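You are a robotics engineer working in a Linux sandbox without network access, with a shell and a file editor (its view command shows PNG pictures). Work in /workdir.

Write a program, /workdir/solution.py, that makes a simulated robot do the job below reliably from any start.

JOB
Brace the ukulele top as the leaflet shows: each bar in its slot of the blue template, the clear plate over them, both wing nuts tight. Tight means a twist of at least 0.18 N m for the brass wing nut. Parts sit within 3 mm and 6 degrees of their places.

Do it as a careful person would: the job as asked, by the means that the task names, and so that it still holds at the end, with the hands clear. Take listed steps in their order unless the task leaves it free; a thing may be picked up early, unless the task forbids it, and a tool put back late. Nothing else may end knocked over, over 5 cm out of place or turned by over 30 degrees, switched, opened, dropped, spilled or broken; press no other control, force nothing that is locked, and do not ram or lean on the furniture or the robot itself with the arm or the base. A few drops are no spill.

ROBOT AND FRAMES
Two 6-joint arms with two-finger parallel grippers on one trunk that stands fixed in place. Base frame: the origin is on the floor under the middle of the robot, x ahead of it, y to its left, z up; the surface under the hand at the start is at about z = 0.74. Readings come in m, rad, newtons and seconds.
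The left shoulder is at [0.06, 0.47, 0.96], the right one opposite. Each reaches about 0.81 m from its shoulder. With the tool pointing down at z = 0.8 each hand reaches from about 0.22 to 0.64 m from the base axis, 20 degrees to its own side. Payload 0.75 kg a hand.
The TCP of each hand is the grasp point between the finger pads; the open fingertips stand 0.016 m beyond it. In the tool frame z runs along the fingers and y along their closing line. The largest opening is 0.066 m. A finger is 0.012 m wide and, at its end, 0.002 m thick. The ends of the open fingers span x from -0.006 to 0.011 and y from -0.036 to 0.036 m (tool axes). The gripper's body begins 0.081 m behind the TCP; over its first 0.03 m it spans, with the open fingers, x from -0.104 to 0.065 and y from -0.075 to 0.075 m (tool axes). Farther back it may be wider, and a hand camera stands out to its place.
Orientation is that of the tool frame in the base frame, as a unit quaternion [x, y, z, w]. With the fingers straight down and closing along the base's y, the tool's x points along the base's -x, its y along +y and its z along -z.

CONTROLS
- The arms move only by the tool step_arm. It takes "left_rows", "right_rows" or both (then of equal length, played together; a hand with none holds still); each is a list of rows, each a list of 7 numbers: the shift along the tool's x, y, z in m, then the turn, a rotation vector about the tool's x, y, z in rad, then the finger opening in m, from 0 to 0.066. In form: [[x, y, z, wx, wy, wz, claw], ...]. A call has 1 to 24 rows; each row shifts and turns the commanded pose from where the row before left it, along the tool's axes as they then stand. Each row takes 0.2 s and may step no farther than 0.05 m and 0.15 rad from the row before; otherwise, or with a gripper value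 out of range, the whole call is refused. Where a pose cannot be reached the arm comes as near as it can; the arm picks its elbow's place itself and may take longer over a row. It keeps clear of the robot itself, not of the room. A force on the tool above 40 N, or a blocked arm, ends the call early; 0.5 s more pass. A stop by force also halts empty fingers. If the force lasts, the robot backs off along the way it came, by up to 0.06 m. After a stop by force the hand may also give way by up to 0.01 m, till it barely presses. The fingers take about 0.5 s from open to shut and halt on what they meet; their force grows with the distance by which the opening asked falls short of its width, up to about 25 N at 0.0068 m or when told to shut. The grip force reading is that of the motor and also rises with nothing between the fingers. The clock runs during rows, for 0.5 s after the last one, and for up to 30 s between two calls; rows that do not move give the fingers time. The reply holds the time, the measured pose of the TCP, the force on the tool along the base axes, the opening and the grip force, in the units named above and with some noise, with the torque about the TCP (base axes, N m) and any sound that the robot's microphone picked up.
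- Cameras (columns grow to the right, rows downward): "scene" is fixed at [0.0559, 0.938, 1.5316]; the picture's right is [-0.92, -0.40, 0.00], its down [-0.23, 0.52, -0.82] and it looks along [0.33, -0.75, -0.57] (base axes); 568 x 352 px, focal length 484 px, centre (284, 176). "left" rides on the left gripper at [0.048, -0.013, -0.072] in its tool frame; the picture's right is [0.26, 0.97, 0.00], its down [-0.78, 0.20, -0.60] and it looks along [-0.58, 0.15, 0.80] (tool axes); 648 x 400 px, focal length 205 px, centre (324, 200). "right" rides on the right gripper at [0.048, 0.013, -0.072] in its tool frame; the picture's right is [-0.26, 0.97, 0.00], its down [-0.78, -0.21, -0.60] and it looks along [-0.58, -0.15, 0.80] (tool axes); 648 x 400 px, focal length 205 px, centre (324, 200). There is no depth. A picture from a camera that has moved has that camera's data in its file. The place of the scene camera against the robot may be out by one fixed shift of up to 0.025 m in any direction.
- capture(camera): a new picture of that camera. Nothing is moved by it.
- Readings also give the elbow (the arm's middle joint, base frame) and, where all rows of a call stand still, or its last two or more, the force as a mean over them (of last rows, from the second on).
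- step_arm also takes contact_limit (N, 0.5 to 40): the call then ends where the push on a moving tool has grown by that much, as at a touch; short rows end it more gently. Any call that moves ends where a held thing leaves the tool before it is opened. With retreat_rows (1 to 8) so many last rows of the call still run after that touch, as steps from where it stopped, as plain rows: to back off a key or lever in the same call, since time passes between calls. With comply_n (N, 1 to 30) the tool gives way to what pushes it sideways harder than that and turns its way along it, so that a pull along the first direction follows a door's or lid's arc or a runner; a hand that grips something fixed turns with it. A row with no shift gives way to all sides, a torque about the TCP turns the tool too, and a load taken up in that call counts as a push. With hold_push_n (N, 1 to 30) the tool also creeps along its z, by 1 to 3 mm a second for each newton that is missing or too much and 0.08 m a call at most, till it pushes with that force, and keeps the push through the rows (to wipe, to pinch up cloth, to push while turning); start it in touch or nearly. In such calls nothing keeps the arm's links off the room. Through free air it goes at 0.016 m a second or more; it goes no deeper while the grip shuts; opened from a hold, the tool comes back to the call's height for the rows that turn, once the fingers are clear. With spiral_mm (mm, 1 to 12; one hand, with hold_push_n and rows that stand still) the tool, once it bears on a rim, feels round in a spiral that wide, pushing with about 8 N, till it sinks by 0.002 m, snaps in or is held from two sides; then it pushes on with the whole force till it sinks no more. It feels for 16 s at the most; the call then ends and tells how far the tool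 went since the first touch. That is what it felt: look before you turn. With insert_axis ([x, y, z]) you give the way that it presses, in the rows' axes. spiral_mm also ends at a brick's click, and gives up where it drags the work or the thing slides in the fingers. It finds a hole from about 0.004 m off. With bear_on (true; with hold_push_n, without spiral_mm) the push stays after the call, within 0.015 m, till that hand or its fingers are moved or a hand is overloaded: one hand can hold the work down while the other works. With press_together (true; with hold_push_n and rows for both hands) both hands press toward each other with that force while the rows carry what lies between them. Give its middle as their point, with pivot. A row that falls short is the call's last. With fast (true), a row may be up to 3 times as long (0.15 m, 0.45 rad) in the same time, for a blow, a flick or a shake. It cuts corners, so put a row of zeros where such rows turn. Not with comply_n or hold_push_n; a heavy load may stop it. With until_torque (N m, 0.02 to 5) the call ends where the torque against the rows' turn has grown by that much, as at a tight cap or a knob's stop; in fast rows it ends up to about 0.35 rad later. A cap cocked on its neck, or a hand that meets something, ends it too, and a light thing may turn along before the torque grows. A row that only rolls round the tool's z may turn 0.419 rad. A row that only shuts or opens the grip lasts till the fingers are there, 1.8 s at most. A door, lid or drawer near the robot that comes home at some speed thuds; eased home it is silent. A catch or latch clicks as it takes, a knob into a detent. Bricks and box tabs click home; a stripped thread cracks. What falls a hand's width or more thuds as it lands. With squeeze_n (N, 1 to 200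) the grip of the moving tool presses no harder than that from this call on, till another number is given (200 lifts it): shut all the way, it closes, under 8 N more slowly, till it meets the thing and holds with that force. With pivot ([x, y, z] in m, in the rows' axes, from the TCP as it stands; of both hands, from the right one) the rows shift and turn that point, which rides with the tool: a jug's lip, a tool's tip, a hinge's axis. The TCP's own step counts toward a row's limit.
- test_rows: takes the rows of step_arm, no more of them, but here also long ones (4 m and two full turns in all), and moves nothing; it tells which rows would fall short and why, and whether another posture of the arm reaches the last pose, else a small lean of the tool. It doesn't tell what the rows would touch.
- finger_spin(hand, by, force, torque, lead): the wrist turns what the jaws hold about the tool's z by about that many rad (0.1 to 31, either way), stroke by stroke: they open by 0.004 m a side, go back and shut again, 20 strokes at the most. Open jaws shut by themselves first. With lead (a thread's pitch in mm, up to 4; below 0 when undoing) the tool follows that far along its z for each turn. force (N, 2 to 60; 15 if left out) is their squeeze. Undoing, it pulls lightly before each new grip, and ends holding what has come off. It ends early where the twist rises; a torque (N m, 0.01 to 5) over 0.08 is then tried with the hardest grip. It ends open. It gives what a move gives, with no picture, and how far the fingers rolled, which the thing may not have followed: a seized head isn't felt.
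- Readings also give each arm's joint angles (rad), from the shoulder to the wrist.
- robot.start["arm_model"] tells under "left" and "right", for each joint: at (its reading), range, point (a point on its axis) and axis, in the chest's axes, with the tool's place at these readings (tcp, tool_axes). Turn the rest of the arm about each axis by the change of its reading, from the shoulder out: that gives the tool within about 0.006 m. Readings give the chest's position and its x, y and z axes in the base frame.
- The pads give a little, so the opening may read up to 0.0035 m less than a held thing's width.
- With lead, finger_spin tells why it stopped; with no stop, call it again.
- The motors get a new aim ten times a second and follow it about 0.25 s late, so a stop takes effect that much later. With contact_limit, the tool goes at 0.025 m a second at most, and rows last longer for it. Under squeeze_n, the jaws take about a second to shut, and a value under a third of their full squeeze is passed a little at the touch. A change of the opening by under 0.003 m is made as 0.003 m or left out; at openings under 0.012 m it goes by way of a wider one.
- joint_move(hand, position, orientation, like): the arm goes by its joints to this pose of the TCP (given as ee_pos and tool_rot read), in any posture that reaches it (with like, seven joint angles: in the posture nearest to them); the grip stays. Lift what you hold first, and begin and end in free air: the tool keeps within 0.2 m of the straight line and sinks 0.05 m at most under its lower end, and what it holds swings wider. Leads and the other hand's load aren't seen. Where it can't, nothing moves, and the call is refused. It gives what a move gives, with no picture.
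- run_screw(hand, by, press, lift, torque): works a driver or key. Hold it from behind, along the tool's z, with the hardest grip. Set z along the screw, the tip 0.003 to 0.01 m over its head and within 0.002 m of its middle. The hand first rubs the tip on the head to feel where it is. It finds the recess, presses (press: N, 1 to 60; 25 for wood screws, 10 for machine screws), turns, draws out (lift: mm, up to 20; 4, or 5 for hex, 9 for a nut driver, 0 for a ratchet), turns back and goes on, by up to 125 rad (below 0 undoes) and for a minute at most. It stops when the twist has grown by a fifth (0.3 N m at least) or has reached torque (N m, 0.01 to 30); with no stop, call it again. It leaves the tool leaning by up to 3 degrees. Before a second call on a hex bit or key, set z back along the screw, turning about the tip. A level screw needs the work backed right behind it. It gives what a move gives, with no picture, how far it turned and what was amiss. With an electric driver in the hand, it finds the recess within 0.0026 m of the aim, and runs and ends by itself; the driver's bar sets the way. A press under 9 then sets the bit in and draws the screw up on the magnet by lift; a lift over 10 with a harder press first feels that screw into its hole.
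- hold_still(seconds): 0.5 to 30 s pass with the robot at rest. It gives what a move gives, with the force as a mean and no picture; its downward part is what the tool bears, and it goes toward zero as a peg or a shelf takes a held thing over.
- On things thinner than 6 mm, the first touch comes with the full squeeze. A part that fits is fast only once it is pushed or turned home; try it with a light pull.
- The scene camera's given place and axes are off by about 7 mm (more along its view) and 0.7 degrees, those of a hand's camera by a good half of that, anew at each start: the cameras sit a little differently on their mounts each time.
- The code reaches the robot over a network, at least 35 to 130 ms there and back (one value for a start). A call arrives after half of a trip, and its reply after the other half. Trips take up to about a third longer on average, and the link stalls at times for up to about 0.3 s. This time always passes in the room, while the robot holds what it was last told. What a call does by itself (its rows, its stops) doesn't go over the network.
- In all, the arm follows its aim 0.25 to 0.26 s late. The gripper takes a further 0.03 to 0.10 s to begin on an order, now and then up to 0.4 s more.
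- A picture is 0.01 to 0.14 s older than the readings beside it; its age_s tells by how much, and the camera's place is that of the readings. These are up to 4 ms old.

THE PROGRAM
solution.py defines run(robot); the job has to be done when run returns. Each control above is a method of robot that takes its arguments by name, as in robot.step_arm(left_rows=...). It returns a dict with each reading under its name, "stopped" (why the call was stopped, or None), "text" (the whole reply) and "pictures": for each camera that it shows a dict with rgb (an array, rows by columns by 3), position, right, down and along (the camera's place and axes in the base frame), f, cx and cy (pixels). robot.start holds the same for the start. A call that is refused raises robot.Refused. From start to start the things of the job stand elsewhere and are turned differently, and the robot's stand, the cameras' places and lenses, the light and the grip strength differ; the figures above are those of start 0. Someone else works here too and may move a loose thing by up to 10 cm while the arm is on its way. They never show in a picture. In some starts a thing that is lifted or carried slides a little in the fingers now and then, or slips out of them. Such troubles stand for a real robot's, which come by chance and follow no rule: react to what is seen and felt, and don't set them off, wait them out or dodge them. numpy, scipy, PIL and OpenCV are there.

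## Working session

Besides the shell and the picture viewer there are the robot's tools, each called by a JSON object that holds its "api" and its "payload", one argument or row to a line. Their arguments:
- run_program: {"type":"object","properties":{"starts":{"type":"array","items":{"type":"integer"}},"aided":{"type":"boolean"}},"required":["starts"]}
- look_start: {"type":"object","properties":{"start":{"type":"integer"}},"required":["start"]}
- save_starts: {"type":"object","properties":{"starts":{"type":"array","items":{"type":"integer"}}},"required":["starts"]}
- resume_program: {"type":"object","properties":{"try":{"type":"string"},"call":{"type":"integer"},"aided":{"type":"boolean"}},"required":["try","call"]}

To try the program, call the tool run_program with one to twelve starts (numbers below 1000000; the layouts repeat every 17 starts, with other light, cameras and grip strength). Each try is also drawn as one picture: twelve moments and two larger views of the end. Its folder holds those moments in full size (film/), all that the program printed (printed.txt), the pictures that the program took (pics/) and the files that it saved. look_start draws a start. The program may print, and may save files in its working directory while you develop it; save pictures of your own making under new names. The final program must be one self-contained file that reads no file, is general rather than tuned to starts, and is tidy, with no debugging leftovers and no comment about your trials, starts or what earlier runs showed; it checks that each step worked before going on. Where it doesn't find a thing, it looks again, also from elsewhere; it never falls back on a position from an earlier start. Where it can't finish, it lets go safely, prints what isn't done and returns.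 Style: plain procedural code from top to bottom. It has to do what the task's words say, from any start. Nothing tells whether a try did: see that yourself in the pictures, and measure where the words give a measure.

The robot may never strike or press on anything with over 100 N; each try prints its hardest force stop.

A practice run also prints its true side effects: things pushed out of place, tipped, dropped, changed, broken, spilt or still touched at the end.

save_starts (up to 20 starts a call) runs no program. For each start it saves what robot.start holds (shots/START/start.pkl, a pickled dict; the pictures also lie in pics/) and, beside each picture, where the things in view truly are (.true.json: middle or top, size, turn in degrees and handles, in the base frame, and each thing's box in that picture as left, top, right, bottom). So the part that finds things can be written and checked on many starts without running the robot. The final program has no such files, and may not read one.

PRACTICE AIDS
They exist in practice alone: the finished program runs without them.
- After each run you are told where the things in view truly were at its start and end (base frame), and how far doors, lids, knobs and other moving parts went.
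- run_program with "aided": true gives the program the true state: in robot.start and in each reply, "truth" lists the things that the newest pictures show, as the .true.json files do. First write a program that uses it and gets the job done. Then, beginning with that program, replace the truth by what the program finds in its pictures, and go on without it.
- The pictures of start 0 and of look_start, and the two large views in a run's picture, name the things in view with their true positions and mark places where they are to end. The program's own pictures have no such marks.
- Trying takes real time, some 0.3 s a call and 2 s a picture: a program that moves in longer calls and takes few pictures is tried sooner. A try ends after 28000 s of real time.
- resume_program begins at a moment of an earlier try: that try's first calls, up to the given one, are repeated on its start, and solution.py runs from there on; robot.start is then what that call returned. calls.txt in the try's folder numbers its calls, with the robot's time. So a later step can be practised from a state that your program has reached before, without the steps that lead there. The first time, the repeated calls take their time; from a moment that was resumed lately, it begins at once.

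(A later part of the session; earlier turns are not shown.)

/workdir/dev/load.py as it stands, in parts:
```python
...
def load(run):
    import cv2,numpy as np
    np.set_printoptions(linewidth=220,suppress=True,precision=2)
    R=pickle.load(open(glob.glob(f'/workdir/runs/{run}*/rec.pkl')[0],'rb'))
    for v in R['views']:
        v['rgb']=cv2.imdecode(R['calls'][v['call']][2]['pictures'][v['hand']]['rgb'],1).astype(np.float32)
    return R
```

```bash
cd /workdir && cat src/20_sight.py src/80_setup.py dev/tmp_fingers.py dev/hook.py dev/load.py dev/exp1.py
```

```text
# ---------------------------------------------------------------- the jig, and seeing it

BOARD_TOP, BASE_TOP, TEMPLATE_TOP = 7 * MM, 25 * MM, 32 * MM
BASE_SIZE = (0.200, 0.324)
# Slots: kind of bar, middle x and y in mm, direction in degrees, length and width in mm.
SLOTS = [("long cross bar", 0, -93.1, 0, 110.5, 10.2), ("short cross bar", 0, -18.4, 0, 86.3, 10.2),
         ("long brace", 0, 43.7, 90, 89.3, 8.2), ("long brace", 31.2, 42.7, 80, 89.3, 8.2),
         ("long brace", -31.2, 42.7, 100, 89.3, 8.2),
         ("short brace", 27.3, 106.7, -20, 43.8, 8.2), ("short brace", -27.3, 106.7, 20, 43.8, 8.2)]
SOUND_HOLE = (-55.75, 25.06)                # y and radius in mm
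# Distance of the template's outline from the middle in mm, every 7.5 degrees from -y round to +y.
OUTLINE = [126.6, 126.7, 126.8, 124.7, 117.5, 105.4, 88.8, 72.9, 63.4, 58.9, 57.8, 58.8, 62.1,
           67.9, 76.6, 87.8, 100.1, 110.9, 119.0, 123.5, 125.8, 126.4, 126.0, 125.2, 124.8]


def rectangle_edges(x, y, heading, length, width, spacing):
    """Points along a rectangle, with their outward normals."""
    points, normals = [], []
    for quarter, (half, across) in enumerate([(length / 2, width / 2), (width / 2, length / 2)] * 2):
        axes = about_z(heading + quarter * np.pi / 2)
        span = max(across - 3 * MM, 0.2 * across)
        for t in np.linspace(-span, span, max(2, int(2 * span / spacing) + 1)):
            points.append(np.array([x, y, 0]) + axes @ [half, t, 0])
            normals.append(axes[:, 0])
    return np.array(points), np.array(normals)


def jig_edges():
    """Edge points, normals (out of the blue, or of the base) and owner: a slot's number,
    -1 for the template's other edges, -2 for the base."""
    parts = []
    for number, (_, x, y, heading, length, width) in enumerate(SLOTS):
        points, normals = rectangle_edges(x * MM, y * MM, heading * DEG, length * MM, width * MM, 6 * MM)
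        parts.append((points + TEMPLATE_TOP * UP, -normals, number))
    a = np.arange(0, 360, 12) * DEG
    ray = np.c_[np.cos(a), np.sin(a), 0 * a]
    parts.append((ray * SOUND_HOLE[1] * MM + [0, SOUND_HOLE[0] * MM, TEMPLATE_TOP], -ray, -1))
    radius = CubicSpline(np.linspace(-90, 90, len(OUTLINE)) * DEG, np.array(OUTLINE) * MM, bc_type="clamped")
    a = np.arange(-88.75, 90, 2.5) * DEG
    ray = np.c_[np.cos(a), np.sin(a), 0 * a]
    normals = unit(ray * radius(a)[:, None] - np.cross(UP, ray) * radius(a, 1)[:, None])
    for mirror in ([1, 1, 1], [-1, 1, 1]):
        parts.append((ray * radius(a)[:, None] * mirror + TEMPLATE_TOP * UP, normals * mirror, -1))
    points, normals = rectangle_edges(0, 0, 0, *BASE_SIZE, 8 * MM)
    parts.append((points + BASE_TOP * UP, normals, -2))
    return (np.vstack([p for p, _, _ in parts]), np.vstack([n for _, n, _ in parts]),
            np.concatenate([[owner] * len(p) for p, _, owner in parts]))


JIG_POINTS, JIG_NORMALS, JIG_OWNER = jig_edges()


def project(view, points, camera=None):
    position, axes = camera or view["camera"]
    local = (points - position) @ axes
    return local[..., :2] / np.maximum(local[..., 2:], 1e-4) * view["f"] + view["centre"]


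def rays(view, pixels):
    local = np.concatenate([(pixels - view["centre"]) / view["f"], np.ones(pixels.shape[:-1] + (1,))], -1)
    return local @ view["camera"][1].T


def sample(image, pixels, method=cv2.INTER_LINEAR):
    """The image's values at these pixel positions; zero outside it."""
    flat = np.clip(pixels, -9, 3000).astype(np.float32).reshape(-1, 2)
    padded = np.vstack([flat, np.zeros((-len(flat) % 512 or 512, 2), np.float32)]).reshape(-1, 512, 2)
    values = cv2.remap(image, padded, None, method)
    return values.reshape((-1,) + image.shape[2:])[:len(flat)].reshape(pixels.shape[:-1] + image.shape[2:])


def level_grid(xs, ys, z):
    return np.stack([*np.meshgrid(xs, ys, indexing="ij"), np.full((len(xs), len(ys)), z)], -1)


def picture_normals(view, points, tangents, outward):
    """Where edge points show in the picture, and the edges' outward normals there."""
    pixels = project(view, points)
    along = unit(project(view, points + 1e-4 * tangents) - pixels)
    normals = np.c_[along[:, 1], -along[:, 0]]
    sign = np.sign(((project(view, points + 1e-4 * outward) - pixels) * normals).sum(1))
    return pixels, normals * sign[:, None]


def peak(values, index):
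    """Sub-sample position of each row's peak at the given index."""
    rows, index = np.arange(len(values)), np.clip(index, 1, values.shape[1] - 2)
    before, at, after = values[rows, index - 1], values[rows, index], values[rows, index + 1]
    return index + np.clip(0.5 * (before - after) / np.minimum(before - 2 * at + after, -1e-9), -0.5, 0.5)


def find_edges(view, pixels, normals, tint, span):
    """Look along each normal for the place where the tint (weights on log colour) rises most.
    Returns the edges' pixels and how strong each is."""
    steps = np.arange(-span - 2, span + 2.01, 0.25)
    spots = pixels[:, None] + normals[:, None] * steps[:, None]
    colours = np.maximum(sample(view["rgb"], spots, cv2.INTER_CUBIC), 0)
    rise = 4 * ndimage.gaussian_filter1d((np.log(colours + 12) * tint[:, None]).sum(2), 4, axis=1, order=1)
    rise *= (abs(steps) <= span) * (sample(view["clear"], spots) > 0.99)
    rows, best = np.arange(len(pixels)), np.argmax(rise * np.exp(-0.35 * (steps / span) ** 2), 1)
    before, after = colours[rows, np.maximum(best - 7, 0)], colours[rows, best + 7]
    sharp = ndimage.gaussian_filter1d((colours * (after - before)[:, None]).sum(2), 2.5, axis=1, order=1)
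    finest = np.argmax(np.where(abs(np.arange(len(steps)) - best[:, None]) <= 5, sharp, -1e9), 1)
    good = (abs(finest - best) < 5) & (np.maximum(before, after).max(1) > 45)
    return pixels + normals * (steps[0] + 0.25 * peak(sharp, finest))[:, None], rise[rows, best] * good


def robust_step(jacobian, misses, scale, stiffness, pull=0.0):
    """The step that best removes the misses, with little heed to outliers. A prior of the given
    stiffness draws it toward pull. Returns it with its information matrix."""
    step = np.zeros(jacobian.shape[1])
    for _ in range(5):
        weighted = jacobian / (1 + ((misses + jacobian @ step) / scale) ** 2)[:, None] / scale ** 2
        information = weighted.T @ jacobian
        step = np.linalg.solve(information + stiffness, stiffness @ (pull + 0 * step) - weighted.T @ misses)
    return step, information


def edge_jacobian(view, points, normals, pivot):
    """How far edge points move along their picture normals when nudged about a pivot."""
    position, axes = view["camera"]
    local = (points - position) @ axes
    slope = np.c_[normals, -(normals * local[:, :2]).sum(1) / local[:, 2]] * view["f"] / local[:, 2:] @ axes.T
    return np.c_[slope, np.cross(points - pivot, slope)]


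def track_jig(view, spans, spread):
    """Refine the view's camera pose on the jig's edges. Returns how many of them agree, what
    share of those in sight that is, and the information matrix."""
    start = view["camera"]
    stiffness = np.diag(1 / np.repeat(spread, 3) ** 2)
    for span in spans:
        position, axes = view["camera"]
        use = ((JIG_POINTS - position) @ axes[:, 2] > 0.02) & ~np.isin(JIG_OWNER, JOB["filled"])
        use &= (JIG_OWNER != -2) | (((position - JIG_POINTS) * JIG_NORMALS).sum(1) < 0)
        use &= sample(view["clear"], project(view, JIG_POINTS)) > 0.99
        if use.sum() < 30:
            view["camera"] = start
            return 0, 0.0, np.zeros((6, 6))
        points, outward = JIG_POINTS[use], JIG_NORMALS[use]
        pixels, normals = picture_normals(view, points, np.cross(UP, outward), outward)
        tint = np.where((JIG_OWNER[use] == -2)[:, None], [-1.5, 1.5, 0], [1, 0, -1])
        found, strength = find_edges(view, pixels, normals, tint, span)
        seen = strength > 0.05
        misses = ((pixels - found) * normals).sum(1)[seen]
        jacobian = -edge_jacobian(view, points[seen], normals[seen], position)
        step, information = robust_step(jacobian, misses, max(0.35, span / 5), stiffness, difference(start, view["camera"]))
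        view["camera"] = nudged(view["camera"], step)
    agree = int((abs(misses + jacobian @ step) < 0.7).sum())
    return agree, agree / use.sum(), information


def search_jig(view, reach):
    """Find the template within reach of the world's origin, for a roughly known camera pose."""
    cell = 2 * MM
    axis = np.arange(-reach - 0.16, reach + 0.16, cell)
    pixels = project(view, level_grid(axis, axis, TEMPLATE_TOP))
    colours = sample(view["rgb"], pixels)
    warmth = np.log((colours[..., 0] + 12) / (colours[..., 2] + 12))
    valid = (sample(view["clear"], pixels) > 0.99) & (colours.max(2) > 30)
    slopes = [ndimage.gaussian_filter(warmth, 1.2, order=order) for order in ((1, 0), (0, 1))]
    gain = ndimage.binary_erosion(valid, iterations=2) / (np.hypot(*slopes) + 0.03)
    slopes = np.dstack([slope * gain for slope in slopes]).astype(np.float32)
    guesses = []
    for heading in np.arange(-30, 31, 4) * DEG:
        for scale in (0.95, 1.0, 1.05):
            blue, axes = JIG_OWNER > -2, about_z(heading)
            cells = np.round(scale * JIG_POINTS[blue] @ axes.T / cell).astype(int) + 80
            pattern = np.zeros((161, 161, 2), np.float32)
            pattern[cells[:, 0], cells[:, 1]] = (JIG_NORMALS[blue] @ axes.T)[:, :2]
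            match = cv2.matchTemplate(slopes, pattern, cv2.TM_CCORR)
            i, j = np.unravel_index(match.argmax(), match.shape)
            guesses.append((match[i, j], heading, scale, np.array([axis[i + 80], axis[j + 80], TEMPLATE_TOP])))
    start, results = view["camera"], []
    for _, heading, scale, middle in sorted(guesses, key=lambda guess: -guess[0])[:4]:
        back = about_z(-heading)
        view["camera"] = back @ (start[0] - middle) / scale + TEMPLATE_TOP * UP, back @ start[1]
        results.append((*track_jig(view, (8, 6, 6, 4, 4, 3, 2, 2), (0.03, 0.1)), view["camera"]))
    *best, view["camera"] = max(results, key=lambda result: result[0])
    return best


def camera_mount(hand, fit=None):
    return nudged(ARM[hand]["mount"], (ARM[hand]["fit"] if fit is None else fit)[MOUNT])


def camera_at(hand, q, fit=None):
    return compose(tool_at(hand, q, fit), camera_mount(hand, fit))


def calibrate(hand):
    """Fit the arm's errors to all its sightings of the jig and of its own fingertips."""
    arm = ARM[hand]

    def misses(scaled):
        fit = scaled * PRIOR
        parts = [weight @ difference(camera_at(hand, q, fit), seen) for q, seen, weight in arm["sightings"]]
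        return np.concatenate([scaled] + parts + [tip_misses(hand, fit)])

    arm["fit"] = least_squares(misses, arm["fit"] / PRIOR, loss="soft_l1", f_scale=2, max_nfev=8, xtol=1e-3).x * PRIOR


def make_view(hand, picture):
    """A hand camera's picture, with the camera's pose as the arm's readings give it."""
    arm = ARM[hand]
    view = {"hand": hand, "rgb": np.asarray(picture["rgb"], np.float32), "f": picture["f"], "q": arm["q"],
            "centre": np.array([picture["cx"], picture["cy"]]) - 0.5, "gap": arm["gap"],
            "camera": camera_at(hand, arm["q"]), "fixed": False}
    view["clear"] = clear_of_fingers(view)
    return view


def look(hand, learn=False):
    """Take a picture. Where the jig shows, its edges fix the camera's pose."""
    arm = ARM[hand]
    view = make_view(hand, JOB["robot"].capture(camera=hand)["pictures"][hand])
    expected = view["camera"]
    if len(arm["sightings"]) < 4:
        agree, share, information = search_jig(view, 0.06)
    else:
        agree, share, information = track_jig(view, (5, 3, 2, 2), (1.5 * MM, 0.3 * DEG))
    view["fixed"] = agree >= 60 and share > 0.4
    if not view["fixed"]:
        view["camera"] = expected
    elif learn and agree >= 100:
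        spread = 6 * np.linalg.inv(information) + np.diag(np.repeat([0.35 * MM, 0.06 * DEG], 3) ** 2)
        arm["sightings"].append((arm["q"], view["camera"], np.linalg.cholesky(np.linalg.inv(spread)).T))
        calibrate(hand)
    view["tool"] = compose(view["camera"], invert(camera_mount(hand)))
    return view


# ---------------------------------------------------------------- getting ready

def begin(robot):
    JOB.clear()
    JOB.update(robot=robot, jig=(np.array([0.4, 0.0, 0.74]), np.eye(3)), filled=[])
    for hand in HANDS:
        ARM[hand] = {"fit": np.zeros(len(PRIOR)), "sightings": [], "tips": [], "opening": WIDE, "droop": DROOP.copy()}
    note(robot.start)
    for hand in HANDS:
        take_over(hand)
        picture = robot.start["pictures"][hand]
        axes = Rotation.from_matrix(np.array([picture["right"], picture["down"], picture["along"]]).T).as_matrix()
        ARM[hand]["mount"] = compose(invert(ARM[hand]["command"]), (np.array(picture["position"]), axes))


def gaze(hand, target, distance, heading, pitch=0.0, roll=0.0):
    """Tool pose from which the camera has the target in the free part of its picture."""
    axes = about_z(heading) @ about_y(pitch) @ about_x(roll) @ DOWN
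    sight = unit(np.array([-0.3, 0.1 * SIDE[hand], 1.0]))
    return target - axes @ (distance * sight + camera_mount(hand)[0]), axes


def locate_jig():
    best = None
    for hand in HANDS:
        view = make_view(hand, JOB["robot"].start["pictures"][hand])
        read = compose(JOB["jig"], view["camera"])
        agree, share, _ = search_jig(view, 0.25)
        if best is None or agree > best[0]:
            best = agree, compose(read, invert(view["camera"]))
    position, axes = best[1]
    JOB["jig"] = np.array([position[0], position[1], 0.74]), about_z(np.arctan2(axes[1, 0], axes[0, 0]))
    return best[0]


def tip_misses(hand, fit):
    return np.zeros(0)


def clear_of_fingers(view):
    clear = np.ones(view["rgb"].shape[:2], np.float32)
    clear[:3] = clear[-3:] = clear[:, :3] = clear[:, -3:] = 0
    return clear * (cv2.erode(cv2.GaussianBlur(view["rgb"].max(2), (0, 0), 1.5), np.ones((3, 3))) > 28)


# ---- dev hooks
import pickle, time, traceback
DEV = {"views": [], "calls": [], "log": open("log.txt", "w"), "truth": None}
np.set_printoptions(linewidth=200, suppress=True, precision=2)
def log(*a):
    print(f"[{len(DEV['calls'])}]", *a, file=DEV["log"], flush=True)
class Rec:
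    def __init__(s, r): s.r = r; s.start = r.start; s.Refused = r.Refused
    def __getattr__(s, n):
        def f(**k):
            o = getattr(s.r, n)(**k)
            if o.get("truth") is not None: DEV["truth"] = o["truth"]
            d = dict(o)
            if d.get("pictures"): d["pictures"] = {c: {**p, "rgb": cv2.imencode(".png", p["rgb"])[1]} for c, p in d["pictures"].items()}
            DEV["calls"].append((n, k, d))
            if o.get("stopped"): log("STOPPED", n, o["stopped"])
            return o
        return f
_look = look
def look(hand, *a, **k):
    v = _look(hand, *a, **k)
    DEV["views"].append({**{a: b for a, b in v.items() if a in ("hand", "f", "q", "centre", "gap", "camera", "fixed", "tool")}, "call": len(DEV["calls"]) - 1, "tag": DEV.get("tag"), "pred": camera_at(hand, v["q"]),
                         "tools": {h: tool(h) for h in HANDS}, "gaps": {h: ARM[h]["gap"] for h in HANDS}, "mount": camera_mount(hand)})
    return v
_run = run
def run(robot):
    t = time.time()
    try: _run(Rec(robot))
    except Exception:
        log(traceback.format_exc()); print(traceback.format_exc()[-600:])
    log("real time", time.time() - t)
    pickle.dump({"start": robot.start, "calls": DEV["calls"], "views": DEV["views"], "arm": ARM, "job": {k: v for k, v in JOB.items() if k != "robot"}}, open("rec.pkl", "wb"))
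import pickle,glob,sys,time,json
def src(*fs):
    for f in fs: exec(compile(open(f).read(),f,'exec'),sys._getframe(1).f_globals)
def load(run):
    import cv2,numpy as np
    np.set_printoptions(linewidth=220,suppress=True,precision=2)
    R=pickle.load(open(glob.glob(f'/workdir/runs/{run}*/rec.pkl')[0],'rb'))
    for v in R['views']:
        v['rgb']=cv2.imdecode(R['calls'][v['call']][2]['pictures'][v['hand']]['rgb'],1).astype(np.float32)
    return R
def swing(hand, pose, opening=None):
    a, b = ARM[hand]["goal"], joints_for(hand, pose)
    n = int(max(abs(b - a) / [0.07, 0.07, 0.1, 0.13, 0.13, 0.13])) + 1
    return follow(hand, [a + (b - a) * (i + 1) / n for i in range(n)], opening, 1)
def park(hand):
    swing(hand, compose(invert(JOB["jig"]), (np.array([0.26, 0.42 * SIDE[hand], 1.02]), DOWN)))
def calib(hand):
    o = carry(invert(JOB["jig"]), shoulder(hand)); az = np.arctan2(-o[1], -o[0])
    C = [gaze(hand, 0.03 * UP, d, az + h, p, r) for d in (0.17, 0.25) for h in (-1.8, -0.9, 0, 0.9, 1.8) for p in (-0.35, 0, 0.35) for r in (-0.45, 0, 0.45)]
    C = [c for c in C if reachable(hand, c) and c[0][2] > 0.12 and c[0][0] < 0.13]
    Q = np.array([joints_for(hand, c) for c in C]) * [4, 3, 2, 1.5, 1.5, 0.6]
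    ch = [int(np.argmin(norm(Q - Q.mean(0))))]
    while len(ch) < 8: ch.append(int(np.argmax(np.min([norm(Q - Q[i]) for i in ch], 0))))
    for i in sorted(ch, key=lambda i: Q[i, 5]):
        swing(hand, C[i]); p = camera_at(hand, ARM[hand]["q"]); v = look(hand, True)
        log(hand, v["fixed"], difference(v["camera"], p) * 1000, len(ARM[hand]["sightings"]))
    log(ARM[hand]["fit"] * 1000)
def shot(hand, tag, target, d, h, p=0, r=0, opening=None):
    c = gaze(hand, np.array(target), d, h, p, r)
    if not reachable(hand, c): log("unreachable", tag, h, p, r, joints_for(hand, c)); return
    up = tool(hand); up = up[0] * [1, 1, 0] + max(up[0][2], 0.13) * UP, up[1]
    if norm((up[0] - c[0])[:2]) > 0.12:
        glide(hand, up); swing(hand, (c[0] * [1, 1, 0] + max(c[0][2], 0.13) * UP, c[1]))
    swing(hand, c, opening); DEV["tag"] = tag; pr = camera_at(hand, ARM[hand]["q"]); v = look(hand)
    log(tag, v["fixed"], c[0] * 1000, difference(v["camera"], pr) * 1000)
def run(robot):
    begin(robot); locate_jig()
    park("left"); calib("right"); park("right"); calib("left")
    rng = np.random.default_rng(0)
    for c in ([-0.02, 0.1, 0.09], [0.04, 0.04, 0.09]):
        swing("left", (np.array(c), DOWN))
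        for i in range(6):
            g = nudged((np.array(c), DOWN), np.r_[rng.normal(size=3) * (0.01 if i % 2 else 0.002), rng.normal(size=3) * 0.01]); glide("left", g)
            e = [norm(difference(g, tool("left"))[:3])]
            for k in range(7): settle("left", g, 0.3 * MM, 1); e.append(norm(difference(g, tool("left"))[:3]))
            log("settle", np.array(e) * 1000, difference(g, tool("left"))[3:] * 1000)
    for h, p, r in ((0, 0, 0), (0, -0.3, 0), (-1.4, 0, 0), (-1.2, -0.3, 0)): shot("left", "sb", [-0.02, 0.238, 0.01], 0.125, h, p, r)
    for h, p, r in ((0, 0, 0), (0, -0.3, 0), (-1.4, 0, 0)): shot("left", "lb", [0.025, 0.238, 0.01], 0.13, h, p, r)
    for h, p, r in ((0, 0, 0), (0, -0.35, 0), (-0.8, -0.3, 0)): shot("left", "lc", [0.16, 0.238, 0.01], 0.13, h, p, r)
    for h, p, r in ((0, -0.3, 0), (-0.6, -0.3, 0), (-1.2, -0.3, 0), (-0.6, -0.1, 0)): shot("left", "plate", [0.175, 0.14, 0.01], 0.13, h, p, r)
    for h, p, r in ((-0.6, -0.3, 0), (-1.4, -0.3, 0)): shot("left", "stud", [0.0, 0.146, 0.055], 0.125, h, p, r)
    # pose the left hand for the right camera
    for hh in (0, -np.pi / 4, -np.pi / 2):
        swing("left", (np.array([-0.02, 0.08, 0.14]), about_z(hh) @ DOWN))
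        for g in (0.066, 0.012):
            set_fingers("left", g, 3); DEV["tag"] = "own"; look("left")
            shot("right", "hand", [-0.02, 0.08, 0.19], 0.27, np.pi / 2, -1.0, 0)
    set_fingers("left", 0.066); park("left")
    for h, p, r in ((0, 0, 0), (0, -0.4, 0), (1.4, 0, 0), (1.2, -0.4, 0), (0.7, 0.3, 0), (2.2, -0.3, 0), (-0.8, -0.3, 0)): shot("right", "nut", [-0.072, -0.206, 0.015], 0.135, h, p, r)
    for h, p, r in ((0, -0.3, 0), (0.6, -0.3, 0), (1.2, -0.3, 0)): shot("right", "plate", [0.175, -0.13, 0.01], 0.14, h, p, r)
    for h, p, r in ((0, -0.3, 0), (0.6, -0.3, 0), (1.2, -0.3, 0)): shot("right", "handle", [0.175, -0.02, 0.02], 0.19, h, p, r)
    for g in (0.04, 0.025, 0.012, 0.0): set_fingers("right", g, 3); DEV["tag"] = "own"; look("right")
    park("right")
```

```bash
cd /workdir && cat > dev/mont.py <<'EOF'
exec(open('/workdir/dev/load.py').read())
import cv2, numpy as np
def montage(imgs, cols, path, labels=None):
    h=max(i.shape[0] for i in imgs); w=max(i.shape[1] for i in imgs)
    rows=(len(imgs)+cols-1)//cols
    M=np.zeros((rows*h,cols*w,3),np.uint8)
    for k,i in enumerate(imgs):
        i=np.clip(i,0,255).astype(np.uint8).copy()
        if labels: cv2.putText(i,str(labels[k]),(4,14),0,0.45,(255,255,0),1)
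        M[k//cols*h:k//cols*h+i.shape[0],k%cols*w:k%cols*w+i.shape[1]]=i
    cv2.imwrite(path,M[...,::-1])
EOF
python3 -c "
exec(open('dev/mont.py').read())
R=load('008')
V=R['views']
print([(i,v['tag']) for i,v in enumerate(V) if v['tag']])
S=[v for v in V if v['tag'] in('sb','lb','lc')]
montage([v['rgb'] for v in S[:6]],3,'v/a.png',[v['tag'] for v in S])
S=[v for v in V if v['tag'] in('nut',)]
montage([v['rgb'] for v in S[:6]],3,'v/b.png',[v['tag'] for v in S])
"
```

```text
[(16, 'sb'), (17, 'sb'), (18, 'sb'), (19, 'sb'), (20, 'lb'), (21, 'lb'), (22, 'lb'), (23, 'lc'), (24, 'lc'), (25, 'stud'), (26, 'stud'), (27, 'own'), (28, 'hand'), (29, 'own'), (30, 'hand'), (31, 'own'), (32, 'hand'), (33, 'own'), (34, 'hand'), (35, 'own'), (36, 'hand'), (37, 'own'), (38, 'hand'), (39, 'nut'), (40, 'nut'), (41, 'nut'), (42, 'nut'), (43, 'nut'), (44, 'nut'), (45, 'nut'), (46, 'plate'), (47, 'plate'), (48, 'plate'), (49, 'handle'), (50, 'handle'), (51, 'handle'), (52, 'own'), (53, 'own'), (54, 'own'), (55, 'own')]
```

View /workdir/v/a.png

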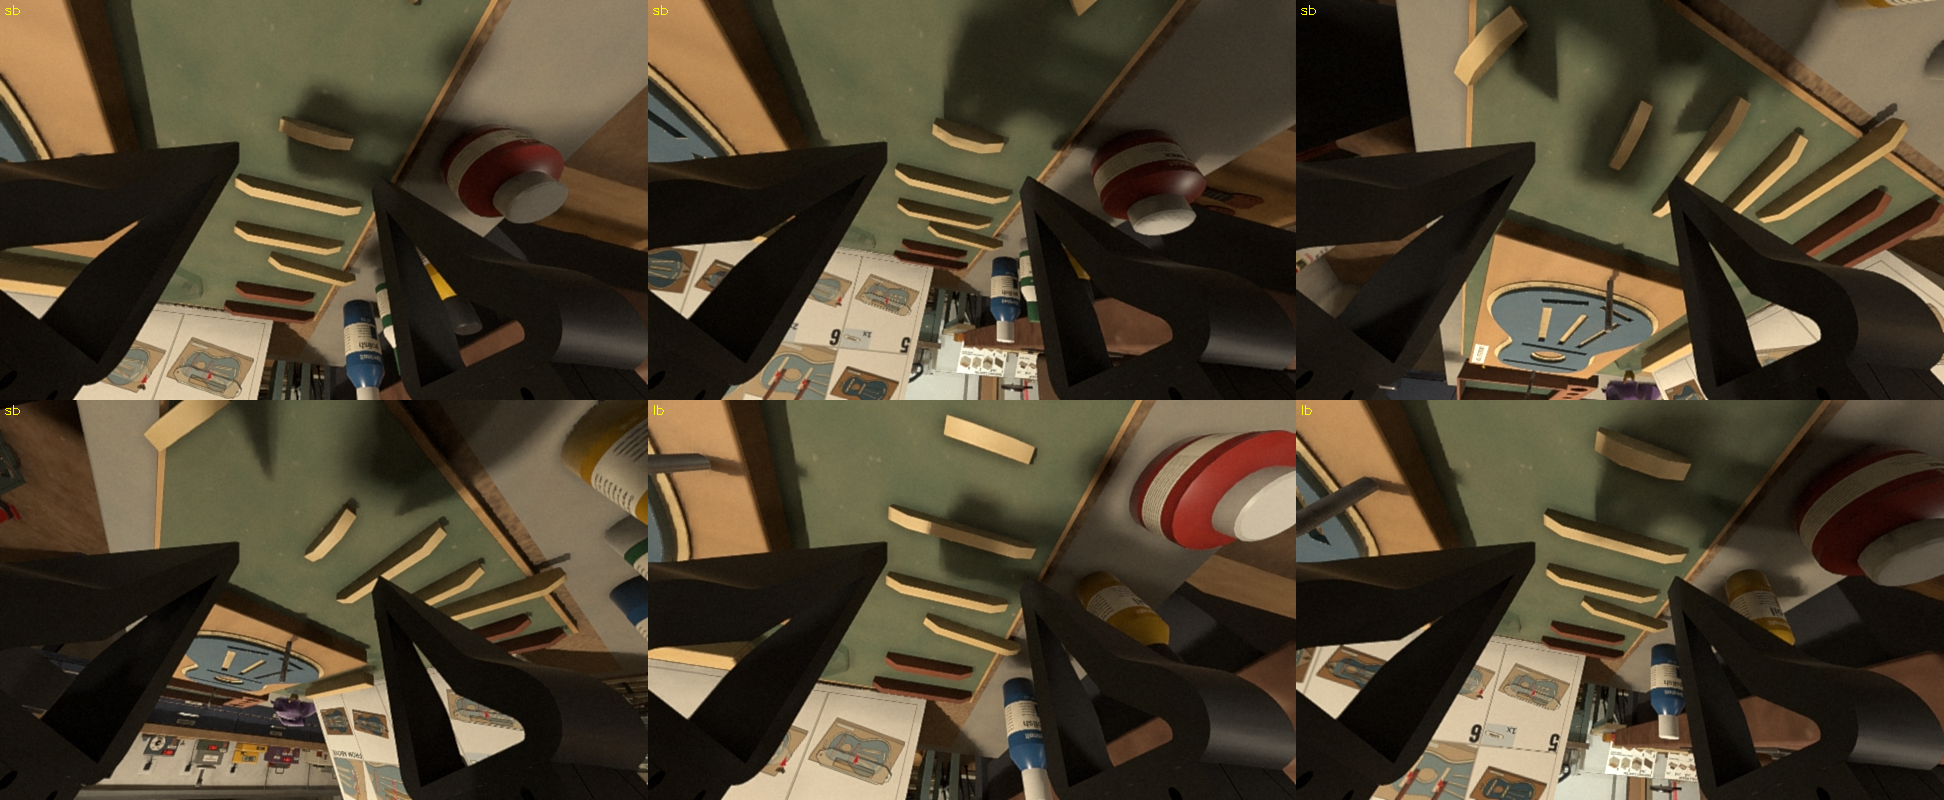

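View /workdir/v/b.png

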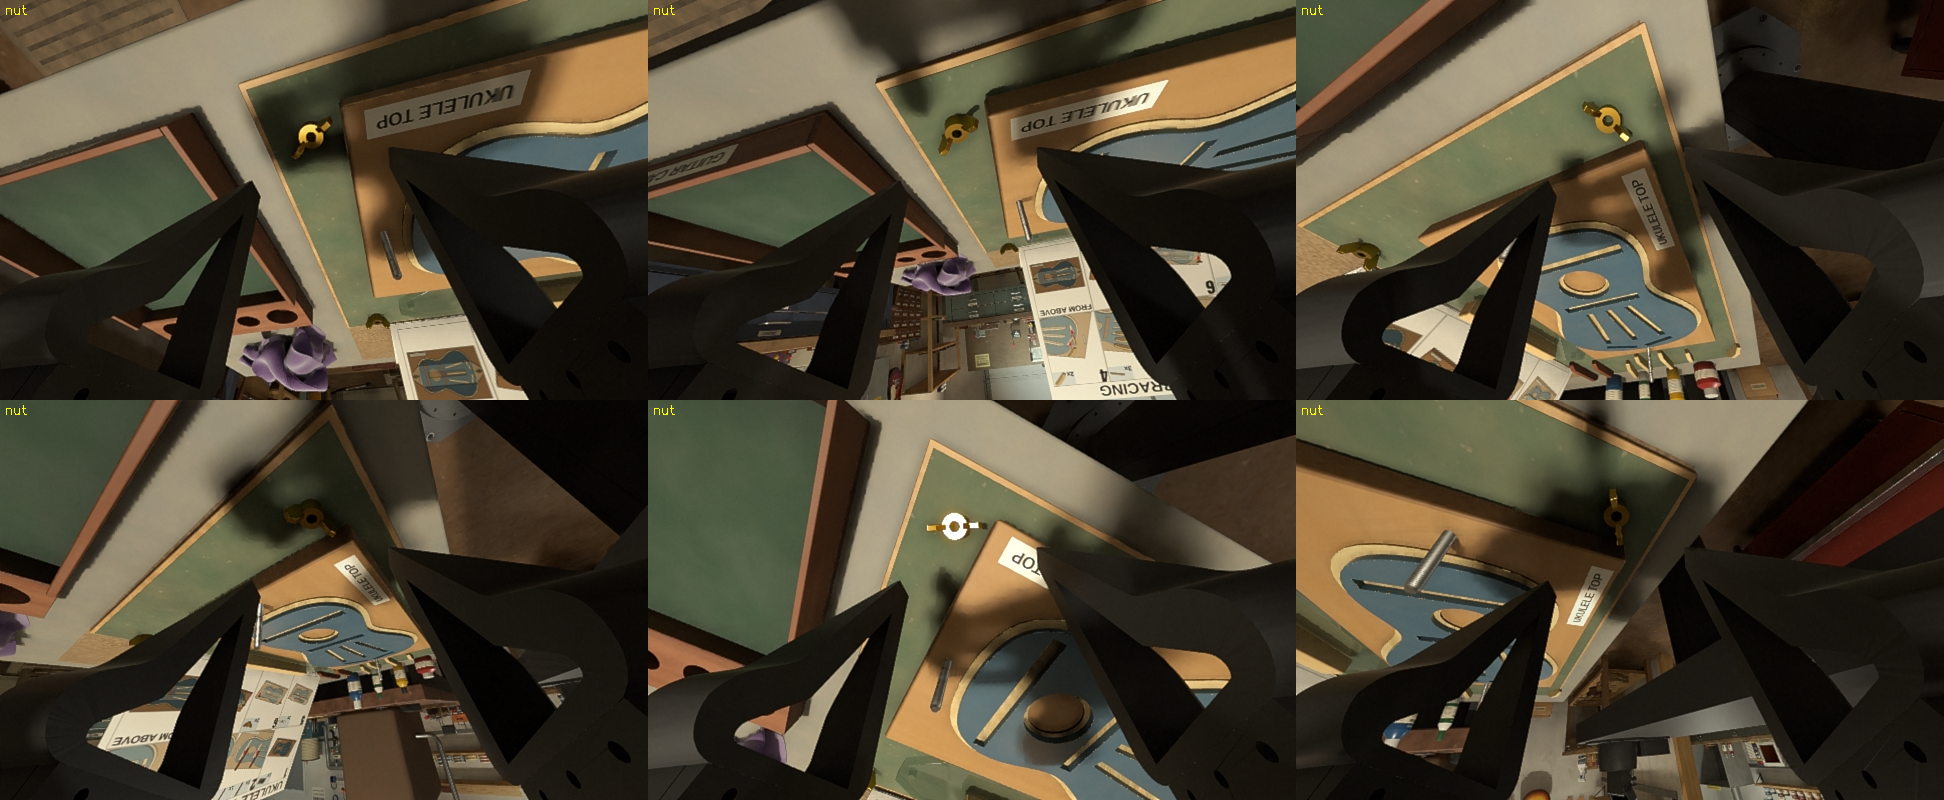

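```bash
cd /workdir && python3 -c "
exec(open('dev/mont.py').read())
R=load('008')
V=R['views']
S=[v for v in V if v['tag'] in('plate','handle')]
montage([v['rgb'] for v in S[:6]],3,'v/a.png',[v['tag'] for v in S])
S=[V[i] for i in (28,30,32,34,36,38)]
montage([255*(v['rgb']/255)**0.6 for v in S[:6]],3,'v/b.png',[v['tag'] for v in S])
"
```

```text
(no output)
```

View /workdir/v/a.png

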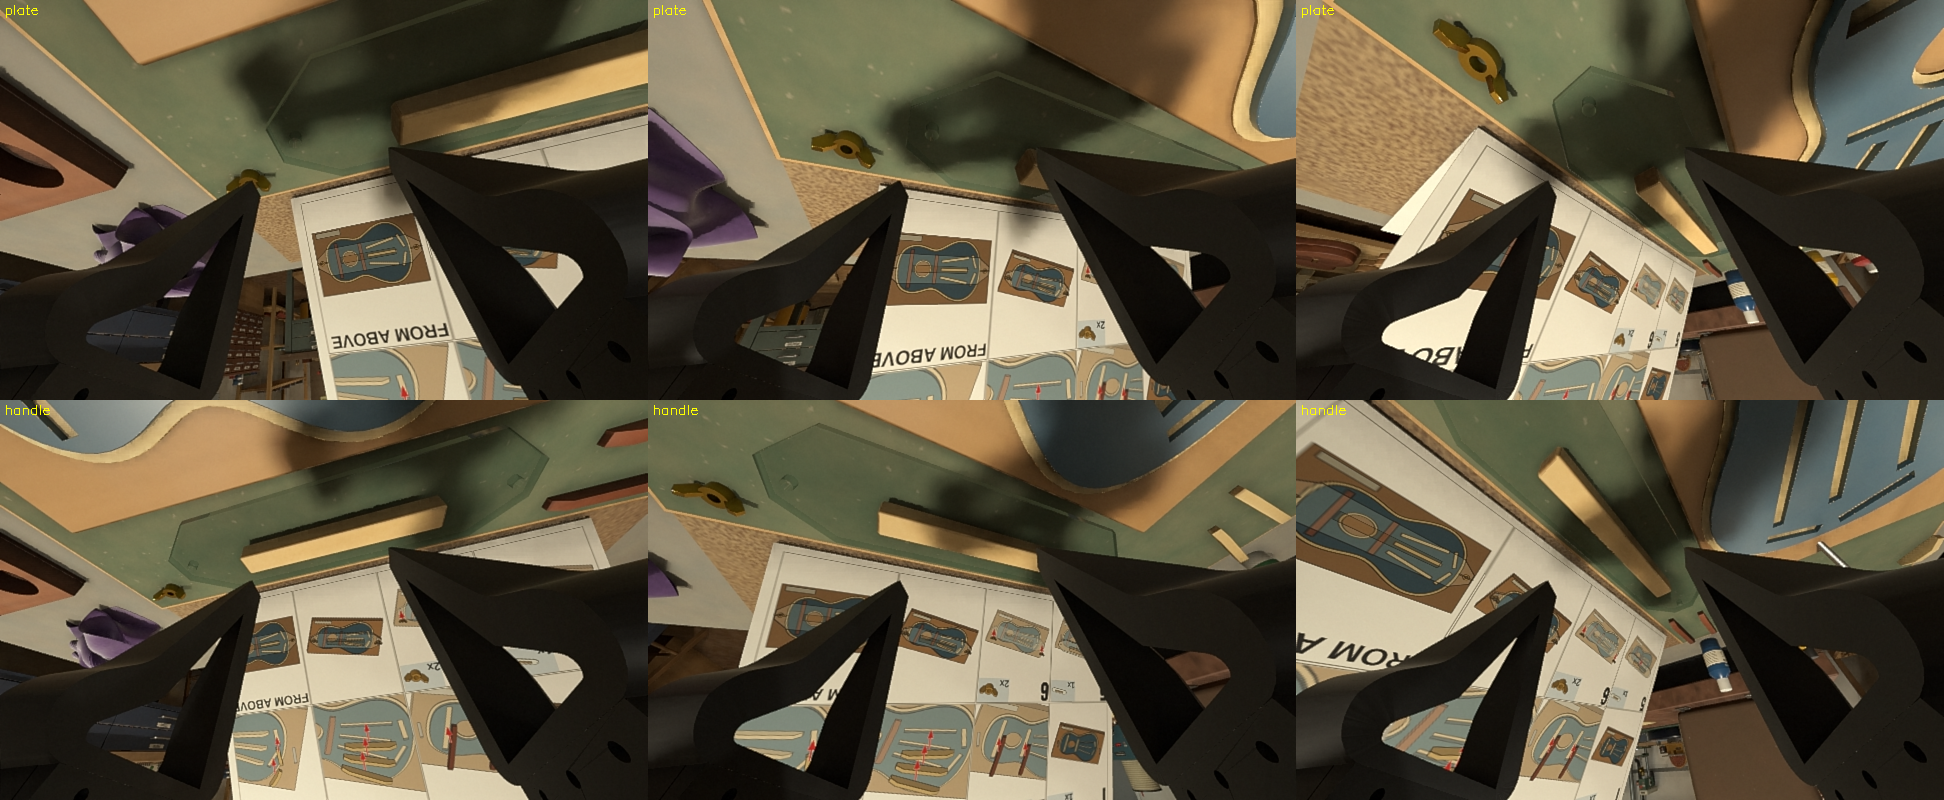

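View /workdir/v/b.png

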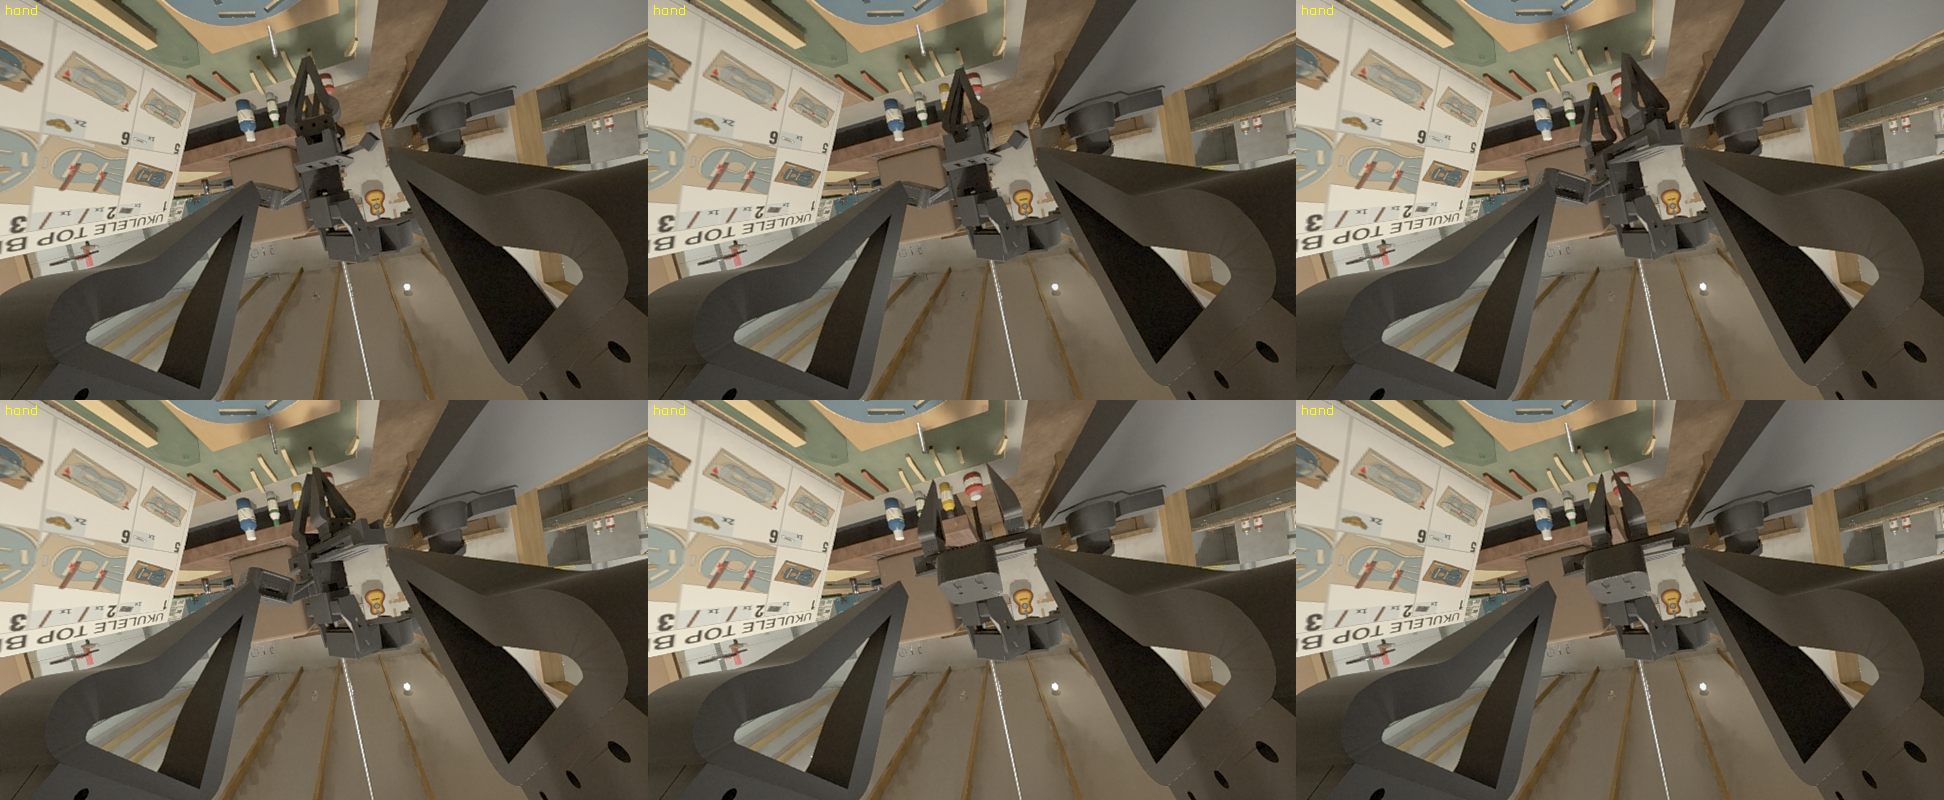

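```bash
cd /workdir && python3 -c "
exec(open('dev/mont.py').read())
R=load('008')
V=R['views']
S=[V[i] for i in (27,29,33,52,53,54,55,50,37)]
montage([255*(v['rgb']/255)**0.6 for v in S],3,'v/a.png',[(v['hand'],round(v['gap']*1000,1)) for v in S])
for h in ('left','right'):
    print(R['arm'][h]['mount'], R['arm'][h]['fit']*1000)
"
```

```text
(array([ 0.05, -0.01, -0.07]), array([[ 0.26, -0.77, -0.58],
       [ 0.97,  0.21,  0.15],
       [ 0.  , -0.6 ,  0.8 ]])) [  0.    -2.24   3.44 -14.46 -33.54  18.64  -2.61   0.11   2.29   6.48  -1.56   2.29   0.77  -0.37  -1.09  -8.4    0.03   1.43   4.86 -18.99]
(array([ 0.05,  0.01, -0.07]), array([[-0.26, -0.77, -0.58],
       [ 0.97, -0.21, -0.15],
       [-0.  , -0.6 ,  0.8 ]])) [  0.    -2.82 -14.98  21.83  16.14 -39.62  -0.72  -1.49   2.58   0.73  -1.43  -5.7    9.49  -0.51  -4.85  -4.01   3.34  -3.44  -3.   -11.87]
```

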